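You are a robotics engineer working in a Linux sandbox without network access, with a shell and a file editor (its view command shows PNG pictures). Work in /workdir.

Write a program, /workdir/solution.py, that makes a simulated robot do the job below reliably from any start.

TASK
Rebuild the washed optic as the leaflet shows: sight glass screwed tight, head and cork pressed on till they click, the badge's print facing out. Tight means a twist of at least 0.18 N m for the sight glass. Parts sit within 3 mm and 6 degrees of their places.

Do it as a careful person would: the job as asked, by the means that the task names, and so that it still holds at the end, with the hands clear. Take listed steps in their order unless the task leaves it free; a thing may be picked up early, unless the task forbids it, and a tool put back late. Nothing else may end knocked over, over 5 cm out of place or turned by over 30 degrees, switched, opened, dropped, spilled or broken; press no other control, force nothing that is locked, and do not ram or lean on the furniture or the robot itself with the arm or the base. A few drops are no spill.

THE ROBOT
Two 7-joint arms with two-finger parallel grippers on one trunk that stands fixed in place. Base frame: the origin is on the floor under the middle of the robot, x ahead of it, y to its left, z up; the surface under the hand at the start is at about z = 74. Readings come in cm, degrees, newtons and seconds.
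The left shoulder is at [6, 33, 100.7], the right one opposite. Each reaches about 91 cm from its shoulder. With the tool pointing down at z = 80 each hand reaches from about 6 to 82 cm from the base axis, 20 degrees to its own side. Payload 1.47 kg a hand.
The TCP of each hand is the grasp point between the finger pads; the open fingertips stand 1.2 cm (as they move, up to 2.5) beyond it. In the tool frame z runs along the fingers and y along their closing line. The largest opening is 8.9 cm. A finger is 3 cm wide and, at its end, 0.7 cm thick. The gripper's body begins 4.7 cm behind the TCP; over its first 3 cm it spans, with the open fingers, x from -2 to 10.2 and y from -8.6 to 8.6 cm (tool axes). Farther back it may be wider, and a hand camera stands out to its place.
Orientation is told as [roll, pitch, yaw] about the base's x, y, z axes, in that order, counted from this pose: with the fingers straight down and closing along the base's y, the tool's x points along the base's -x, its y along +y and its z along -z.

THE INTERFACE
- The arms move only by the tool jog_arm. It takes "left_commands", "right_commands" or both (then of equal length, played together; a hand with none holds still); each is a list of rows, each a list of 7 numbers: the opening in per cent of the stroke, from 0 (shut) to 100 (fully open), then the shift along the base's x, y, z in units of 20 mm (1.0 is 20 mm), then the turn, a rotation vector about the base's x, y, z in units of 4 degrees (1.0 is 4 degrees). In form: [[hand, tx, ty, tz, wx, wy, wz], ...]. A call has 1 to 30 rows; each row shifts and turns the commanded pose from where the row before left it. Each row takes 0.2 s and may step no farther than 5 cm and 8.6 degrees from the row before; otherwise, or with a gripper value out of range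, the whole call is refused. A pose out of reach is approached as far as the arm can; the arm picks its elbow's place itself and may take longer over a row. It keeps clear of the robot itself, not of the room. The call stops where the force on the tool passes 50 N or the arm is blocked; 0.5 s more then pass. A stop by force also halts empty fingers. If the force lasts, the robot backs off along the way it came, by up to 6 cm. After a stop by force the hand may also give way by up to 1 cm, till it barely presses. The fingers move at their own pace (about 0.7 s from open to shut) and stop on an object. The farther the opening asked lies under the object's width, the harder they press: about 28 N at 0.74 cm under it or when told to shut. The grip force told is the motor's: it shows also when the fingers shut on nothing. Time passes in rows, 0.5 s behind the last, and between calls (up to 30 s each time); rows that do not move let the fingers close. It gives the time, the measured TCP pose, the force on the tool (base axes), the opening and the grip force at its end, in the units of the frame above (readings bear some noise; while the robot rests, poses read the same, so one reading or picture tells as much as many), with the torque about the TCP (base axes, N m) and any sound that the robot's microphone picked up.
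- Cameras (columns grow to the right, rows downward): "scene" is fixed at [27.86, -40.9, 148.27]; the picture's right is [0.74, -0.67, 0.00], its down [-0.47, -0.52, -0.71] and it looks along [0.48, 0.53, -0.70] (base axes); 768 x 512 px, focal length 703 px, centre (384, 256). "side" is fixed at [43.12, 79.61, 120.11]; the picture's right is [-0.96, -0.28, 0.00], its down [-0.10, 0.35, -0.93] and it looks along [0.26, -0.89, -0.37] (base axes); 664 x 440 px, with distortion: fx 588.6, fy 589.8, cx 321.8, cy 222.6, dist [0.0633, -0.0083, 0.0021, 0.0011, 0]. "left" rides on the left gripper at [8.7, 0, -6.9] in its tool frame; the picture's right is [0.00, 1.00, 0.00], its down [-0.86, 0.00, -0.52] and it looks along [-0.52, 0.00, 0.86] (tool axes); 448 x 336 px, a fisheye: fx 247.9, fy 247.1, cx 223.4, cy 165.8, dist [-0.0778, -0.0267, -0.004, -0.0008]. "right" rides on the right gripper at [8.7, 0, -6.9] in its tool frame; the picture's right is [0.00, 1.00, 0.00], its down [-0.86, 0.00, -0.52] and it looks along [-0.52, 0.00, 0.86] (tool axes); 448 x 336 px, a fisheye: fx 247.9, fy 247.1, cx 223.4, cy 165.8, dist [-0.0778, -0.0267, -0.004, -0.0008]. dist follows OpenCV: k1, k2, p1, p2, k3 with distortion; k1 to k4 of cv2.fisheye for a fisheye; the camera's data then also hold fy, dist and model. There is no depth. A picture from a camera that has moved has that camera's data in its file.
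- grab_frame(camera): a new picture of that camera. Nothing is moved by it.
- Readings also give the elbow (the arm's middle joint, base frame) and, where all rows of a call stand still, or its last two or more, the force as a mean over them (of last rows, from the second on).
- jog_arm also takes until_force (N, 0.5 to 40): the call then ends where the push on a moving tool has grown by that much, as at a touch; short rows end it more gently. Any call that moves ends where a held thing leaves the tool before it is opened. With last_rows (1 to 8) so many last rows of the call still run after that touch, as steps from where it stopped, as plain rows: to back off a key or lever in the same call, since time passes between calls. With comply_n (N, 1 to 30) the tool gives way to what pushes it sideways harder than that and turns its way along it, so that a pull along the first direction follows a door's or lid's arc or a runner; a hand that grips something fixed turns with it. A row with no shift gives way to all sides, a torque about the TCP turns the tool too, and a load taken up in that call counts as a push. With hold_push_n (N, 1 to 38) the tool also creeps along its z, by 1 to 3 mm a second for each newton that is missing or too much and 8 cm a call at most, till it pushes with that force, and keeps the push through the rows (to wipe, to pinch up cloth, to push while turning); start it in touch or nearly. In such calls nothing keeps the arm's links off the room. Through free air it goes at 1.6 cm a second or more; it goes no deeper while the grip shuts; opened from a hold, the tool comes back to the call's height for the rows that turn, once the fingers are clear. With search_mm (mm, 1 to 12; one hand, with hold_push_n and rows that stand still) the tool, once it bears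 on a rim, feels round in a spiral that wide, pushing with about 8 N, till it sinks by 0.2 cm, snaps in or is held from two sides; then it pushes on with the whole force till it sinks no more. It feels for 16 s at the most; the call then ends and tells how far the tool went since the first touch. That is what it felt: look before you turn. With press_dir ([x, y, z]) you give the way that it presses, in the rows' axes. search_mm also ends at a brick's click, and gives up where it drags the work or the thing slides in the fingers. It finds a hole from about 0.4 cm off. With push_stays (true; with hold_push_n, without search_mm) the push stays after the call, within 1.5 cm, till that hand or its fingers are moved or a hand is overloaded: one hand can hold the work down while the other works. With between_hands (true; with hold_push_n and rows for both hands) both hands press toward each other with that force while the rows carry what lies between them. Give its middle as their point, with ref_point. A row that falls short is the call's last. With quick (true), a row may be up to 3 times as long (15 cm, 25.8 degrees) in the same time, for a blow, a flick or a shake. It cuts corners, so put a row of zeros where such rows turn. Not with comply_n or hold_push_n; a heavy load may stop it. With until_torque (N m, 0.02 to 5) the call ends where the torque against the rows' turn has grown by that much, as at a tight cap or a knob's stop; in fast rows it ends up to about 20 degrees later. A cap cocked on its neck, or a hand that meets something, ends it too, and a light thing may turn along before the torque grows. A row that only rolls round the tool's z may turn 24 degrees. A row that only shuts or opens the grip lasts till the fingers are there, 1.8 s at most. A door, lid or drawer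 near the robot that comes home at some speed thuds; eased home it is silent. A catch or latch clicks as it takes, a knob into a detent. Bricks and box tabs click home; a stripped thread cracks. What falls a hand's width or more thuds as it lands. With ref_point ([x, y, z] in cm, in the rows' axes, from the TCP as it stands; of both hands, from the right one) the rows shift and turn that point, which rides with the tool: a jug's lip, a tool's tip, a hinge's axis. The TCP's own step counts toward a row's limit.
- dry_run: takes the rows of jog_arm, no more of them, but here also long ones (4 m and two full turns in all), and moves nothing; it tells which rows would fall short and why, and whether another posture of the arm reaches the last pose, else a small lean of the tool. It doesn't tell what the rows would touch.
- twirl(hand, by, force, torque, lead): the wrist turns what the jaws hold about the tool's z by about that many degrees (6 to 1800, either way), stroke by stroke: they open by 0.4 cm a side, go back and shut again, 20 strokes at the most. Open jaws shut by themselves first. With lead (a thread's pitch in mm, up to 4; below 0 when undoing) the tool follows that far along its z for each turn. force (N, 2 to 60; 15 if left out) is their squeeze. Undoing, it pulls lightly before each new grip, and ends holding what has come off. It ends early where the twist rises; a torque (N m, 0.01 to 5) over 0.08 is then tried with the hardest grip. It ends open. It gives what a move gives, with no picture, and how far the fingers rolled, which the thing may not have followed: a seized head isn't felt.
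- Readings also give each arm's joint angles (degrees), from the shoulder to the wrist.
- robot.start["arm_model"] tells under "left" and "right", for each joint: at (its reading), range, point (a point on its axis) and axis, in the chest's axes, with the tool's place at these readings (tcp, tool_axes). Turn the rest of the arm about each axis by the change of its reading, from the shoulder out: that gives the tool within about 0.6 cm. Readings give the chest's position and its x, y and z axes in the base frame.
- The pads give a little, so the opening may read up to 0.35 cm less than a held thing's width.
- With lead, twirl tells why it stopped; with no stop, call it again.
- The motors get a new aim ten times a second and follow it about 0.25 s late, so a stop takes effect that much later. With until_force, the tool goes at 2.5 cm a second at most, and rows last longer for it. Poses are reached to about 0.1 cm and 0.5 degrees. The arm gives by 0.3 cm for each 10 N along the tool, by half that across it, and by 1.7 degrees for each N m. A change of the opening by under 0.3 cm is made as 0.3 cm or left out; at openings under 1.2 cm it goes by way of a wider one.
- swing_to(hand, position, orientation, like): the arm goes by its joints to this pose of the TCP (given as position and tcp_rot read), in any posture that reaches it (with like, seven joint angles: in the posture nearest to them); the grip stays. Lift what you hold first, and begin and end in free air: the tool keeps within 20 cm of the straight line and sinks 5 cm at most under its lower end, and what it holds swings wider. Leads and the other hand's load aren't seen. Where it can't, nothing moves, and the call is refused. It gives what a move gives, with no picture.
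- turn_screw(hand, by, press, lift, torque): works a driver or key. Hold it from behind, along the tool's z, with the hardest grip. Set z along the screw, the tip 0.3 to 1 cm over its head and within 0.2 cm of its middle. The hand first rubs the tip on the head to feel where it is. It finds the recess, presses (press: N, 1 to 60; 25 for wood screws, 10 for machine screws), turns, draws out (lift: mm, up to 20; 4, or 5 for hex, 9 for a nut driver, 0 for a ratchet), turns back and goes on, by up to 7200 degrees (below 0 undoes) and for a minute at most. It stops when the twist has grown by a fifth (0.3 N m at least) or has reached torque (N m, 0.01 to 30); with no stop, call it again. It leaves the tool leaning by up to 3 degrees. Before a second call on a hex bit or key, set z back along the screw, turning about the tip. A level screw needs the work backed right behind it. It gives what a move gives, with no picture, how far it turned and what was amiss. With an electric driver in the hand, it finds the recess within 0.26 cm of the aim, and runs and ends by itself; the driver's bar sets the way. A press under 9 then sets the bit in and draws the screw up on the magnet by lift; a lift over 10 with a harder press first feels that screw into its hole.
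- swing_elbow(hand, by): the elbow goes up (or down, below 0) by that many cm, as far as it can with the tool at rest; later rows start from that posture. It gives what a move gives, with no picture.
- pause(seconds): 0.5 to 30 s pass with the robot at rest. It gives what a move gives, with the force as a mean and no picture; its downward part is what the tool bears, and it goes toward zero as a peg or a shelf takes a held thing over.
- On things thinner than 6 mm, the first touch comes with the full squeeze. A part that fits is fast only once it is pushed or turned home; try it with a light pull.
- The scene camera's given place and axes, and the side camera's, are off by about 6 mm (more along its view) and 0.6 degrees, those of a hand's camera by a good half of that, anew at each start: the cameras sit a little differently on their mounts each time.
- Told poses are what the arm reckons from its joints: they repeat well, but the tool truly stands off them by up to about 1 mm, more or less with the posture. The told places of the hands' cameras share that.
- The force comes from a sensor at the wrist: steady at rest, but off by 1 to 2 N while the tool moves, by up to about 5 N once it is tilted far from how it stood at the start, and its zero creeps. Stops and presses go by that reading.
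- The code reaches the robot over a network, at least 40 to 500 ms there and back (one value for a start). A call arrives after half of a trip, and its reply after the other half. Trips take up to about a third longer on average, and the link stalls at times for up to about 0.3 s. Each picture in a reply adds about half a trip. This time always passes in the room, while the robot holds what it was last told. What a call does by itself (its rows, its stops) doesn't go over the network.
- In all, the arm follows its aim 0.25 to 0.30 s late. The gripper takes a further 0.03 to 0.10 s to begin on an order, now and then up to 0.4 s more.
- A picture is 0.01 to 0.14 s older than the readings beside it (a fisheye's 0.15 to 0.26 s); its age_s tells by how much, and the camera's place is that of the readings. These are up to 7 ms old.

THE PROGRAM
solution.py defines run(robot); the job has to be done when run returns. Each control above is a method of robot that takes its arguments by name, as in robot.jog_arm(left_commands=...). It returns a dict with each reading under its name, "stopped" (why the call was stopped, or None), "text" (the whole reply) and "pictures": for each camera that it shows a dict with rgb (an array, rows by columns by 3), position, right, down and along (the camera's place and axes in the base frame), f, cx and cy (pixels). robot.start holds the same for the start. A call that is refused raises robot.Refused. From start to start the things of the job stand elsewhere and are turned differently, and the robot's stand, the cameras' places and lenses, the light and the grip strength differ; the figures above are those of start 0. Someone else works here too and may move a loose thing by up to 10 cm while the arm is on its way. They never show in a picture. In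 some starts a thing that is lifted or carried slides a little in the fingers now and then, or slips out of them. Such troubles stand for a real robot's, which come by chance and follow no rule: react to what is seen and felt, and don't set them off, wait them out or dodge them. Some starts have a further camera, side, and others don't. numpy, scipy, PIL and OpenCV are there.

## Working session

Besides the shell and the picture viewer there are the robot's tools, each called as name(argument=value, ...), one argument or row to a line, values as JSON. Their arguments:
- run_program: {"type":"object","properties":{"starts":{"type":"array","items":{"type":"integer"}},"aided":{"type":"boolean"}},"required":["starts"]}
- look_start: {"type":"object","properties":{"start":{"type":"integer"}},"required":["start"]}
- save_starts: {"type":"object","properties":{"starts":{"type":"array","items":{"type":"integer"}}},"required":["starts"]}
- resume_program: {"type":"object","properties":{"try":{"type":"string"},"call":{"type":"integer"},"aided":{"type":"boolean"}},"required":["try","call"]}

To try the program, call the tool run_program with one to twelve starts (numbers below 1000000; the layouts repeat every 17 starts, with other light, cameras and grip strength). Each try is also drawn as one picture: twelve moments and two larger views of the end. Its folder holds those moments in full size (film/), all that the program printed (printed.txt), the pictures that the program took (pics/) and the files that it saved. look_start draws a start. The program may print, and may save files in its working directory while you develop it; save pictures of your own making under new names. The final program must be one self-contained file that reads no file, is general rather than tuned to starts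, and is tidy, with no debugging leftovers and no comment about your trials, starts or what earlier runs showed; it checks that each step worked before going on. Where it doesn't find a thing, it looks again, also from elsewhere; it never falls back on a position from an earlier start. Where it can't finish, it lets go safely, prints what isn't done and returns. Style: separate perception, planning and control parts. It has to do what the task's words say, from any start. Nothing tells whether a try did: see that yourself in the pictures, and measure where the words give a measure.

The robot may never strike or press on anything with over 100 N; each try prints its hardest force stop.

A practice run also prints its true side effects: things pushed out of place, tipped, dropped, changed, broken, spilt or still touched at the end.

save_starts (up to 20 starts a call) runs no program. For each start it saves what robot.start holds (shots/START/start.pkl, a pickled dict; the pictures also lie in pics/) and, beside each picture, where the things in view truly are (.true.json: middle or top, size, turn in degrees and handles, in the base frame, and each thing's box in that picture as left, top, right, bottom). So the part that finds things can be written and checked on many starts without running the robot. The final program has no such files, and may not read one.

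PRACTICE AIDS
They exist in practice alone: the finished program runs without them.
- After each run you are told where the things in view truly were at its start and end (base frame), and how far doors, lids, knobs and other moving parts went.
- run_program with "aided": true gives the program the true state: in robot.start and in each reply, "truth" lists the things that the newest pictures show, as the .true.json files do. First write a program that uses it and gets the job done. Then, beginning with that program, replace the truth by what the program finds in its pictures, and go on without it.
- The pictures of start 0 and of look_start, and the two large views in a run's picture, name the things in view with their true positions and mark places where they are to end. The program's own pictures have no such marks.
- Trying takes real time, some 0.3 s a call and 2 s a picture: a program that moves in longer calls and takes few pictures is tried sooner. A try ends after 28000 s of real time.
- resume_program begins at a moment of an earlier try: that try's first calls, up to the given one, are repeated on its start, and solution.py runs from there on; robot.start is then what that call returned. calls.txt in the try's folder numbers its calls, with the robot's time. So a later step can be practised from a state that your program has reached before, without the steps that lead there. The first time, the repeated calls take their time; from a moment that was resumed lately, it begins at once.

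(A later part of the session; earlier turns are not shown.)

```bash
cd /workdir/runs && python - <<'E'
from PIL import Image, ImageDraw
import glob
ims=[]
for s in range(97,109):
    f=sorted(glob.glob(f'083_start{s}/pics/*.png'))[-1]
    im=Image.open(f).convert('RGB').crop((124,100,324,300)).resize((400,400),Image.LANCZOS)
    ImageDraw.Draw(im).text((4,4),f.replace('083_','').replace('/pics',''),fill='yellow')
    ims.append(im)
M=Image.new('RGB',(1600,1200))
for i,im in enumerate(ims): M.paste(im,(i%4*400,i//4*400))
M.save('/tmp/ends.png')
ims=[]
for s,ns in ((99,['083_left','122_left','128_left','133_left','142_left','146_left','155_left','175_left']),(100,['083_left','118_left','125_left','141_left'])):
  for n in ns:
    im=Image.open(f'083_start{s}/pics/{n}.png').convert('RGB')
    ImageDraw.Draw(im).text((4,4),f'{s} {n}',fill='yellow'); ims.append(im)
M=Image.new('RGB',(448*4,336*3))
for i,im in enumerate(ims): M.paste(im,(i%4*448,i//4*336))
M.save('/tmp/slips.png')
E
cmp ../solution.py 083_start108/solution.py && echo same
```

```text
same
```

View /tmp/ends.png

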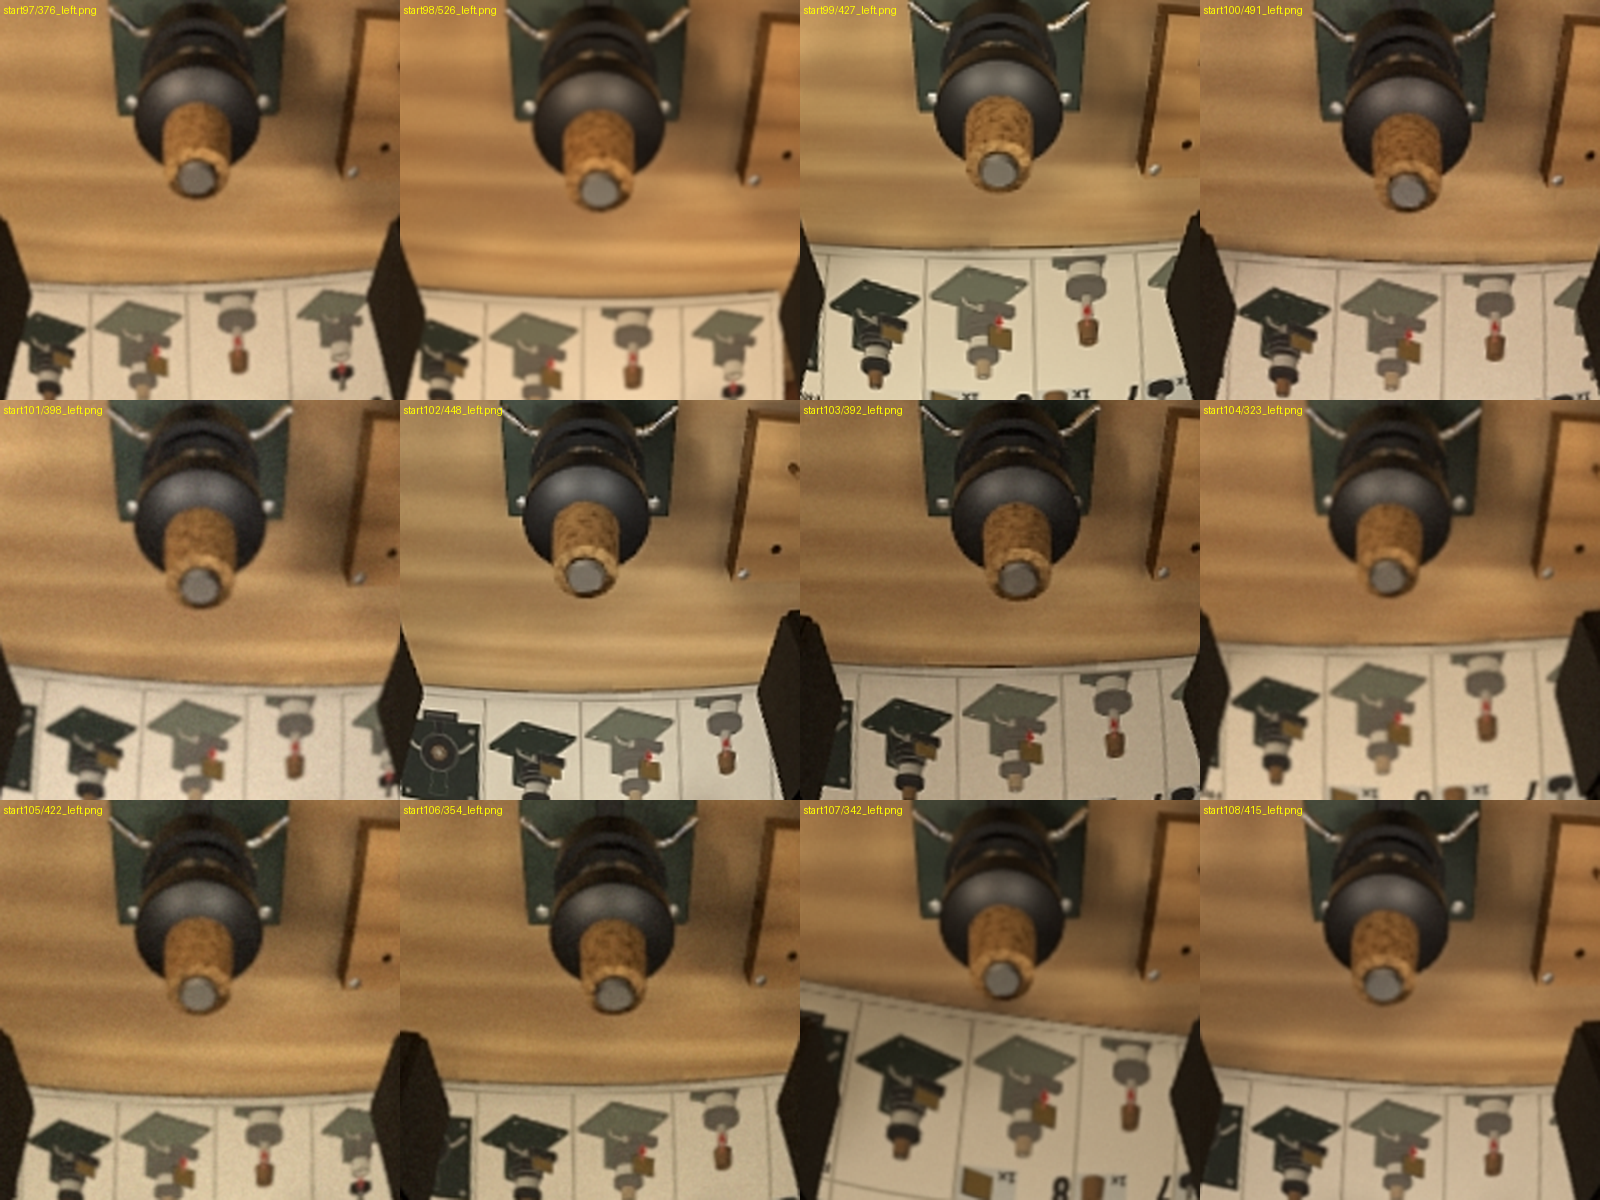

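View /tmp/slips.png

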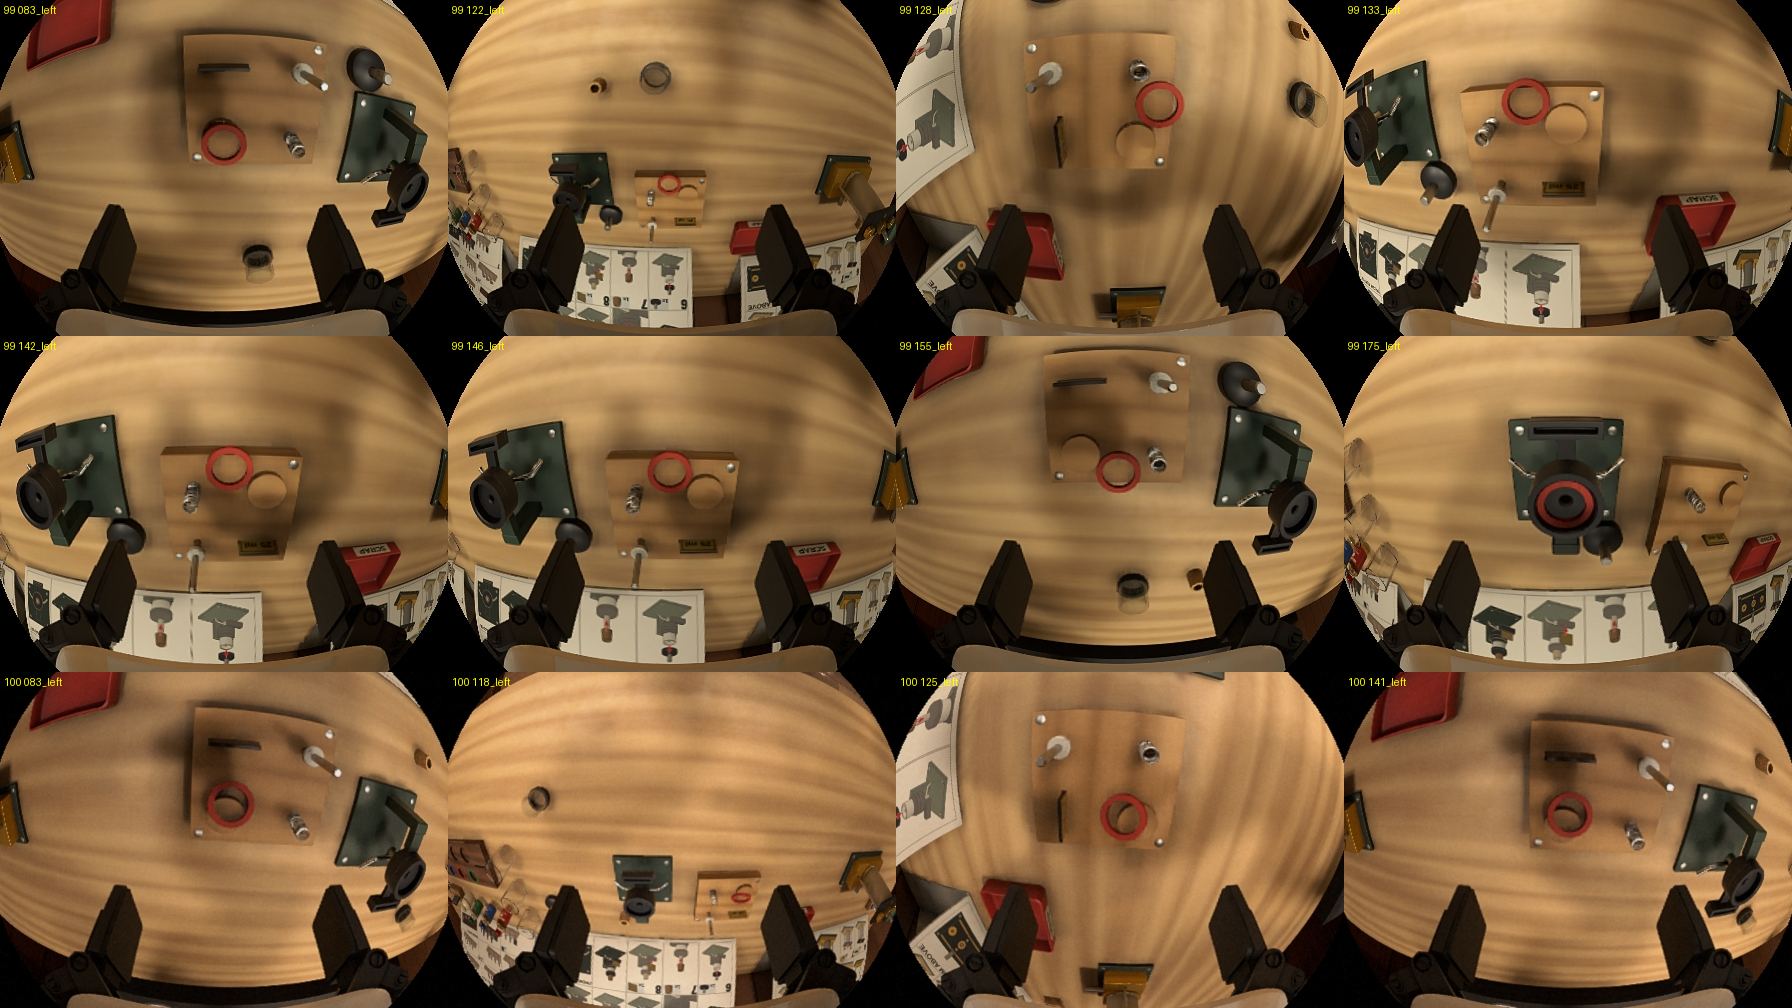

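```bash
cd /workdir/runs && python - <<'E'
from PIL import Image, ImageDraw, ImageEnhance
import glob
ims=[]
for s in range(97,109):
    f=sorted(glob.glob(f'083_start{s}/pics/*.png'))[-1]
    im=Image.open(f).convert('RGB').crop((164,35,284,125)).rotate(180).resize((400,300),Image.LANCZOS)
    im=ImageEnhance.Brightness(im).enhance(1.8)
    ImageDraw.Draw(im).text((4,4),str(s),fill='blue')
    ims.append(im)
M=Image.new('RGB',(1600,900))
for i,im in enumerate(ims): M.paste(im,(i%4*400,i//4*300))
M.save('/tmp/badges.png')
E
```

```text
(no output)
```

View /tmp/badges.png

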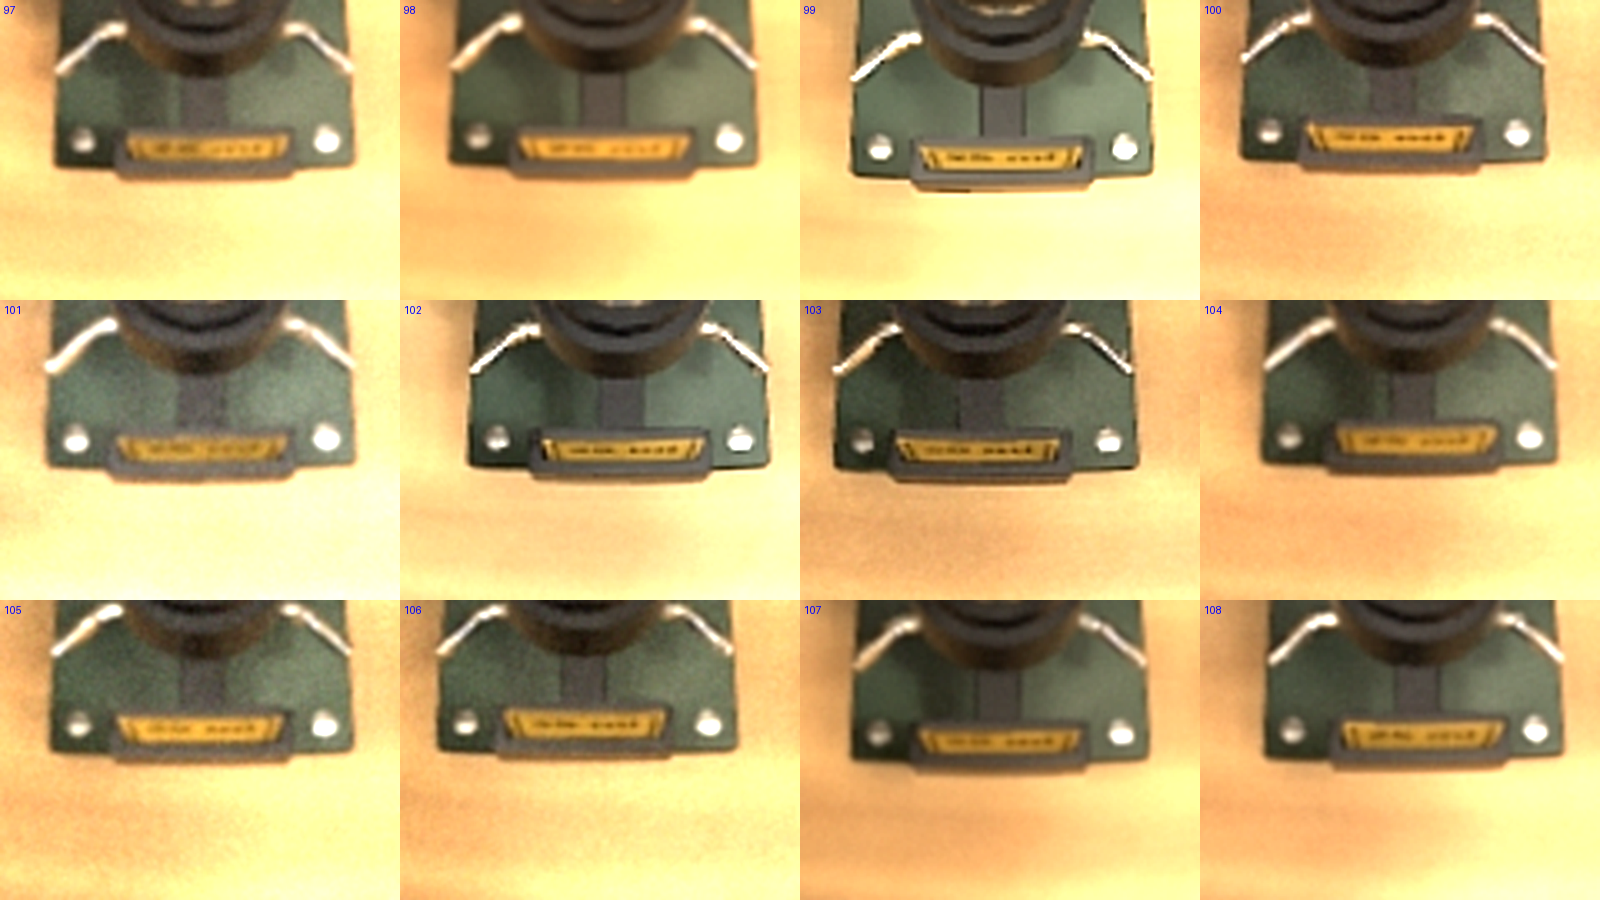

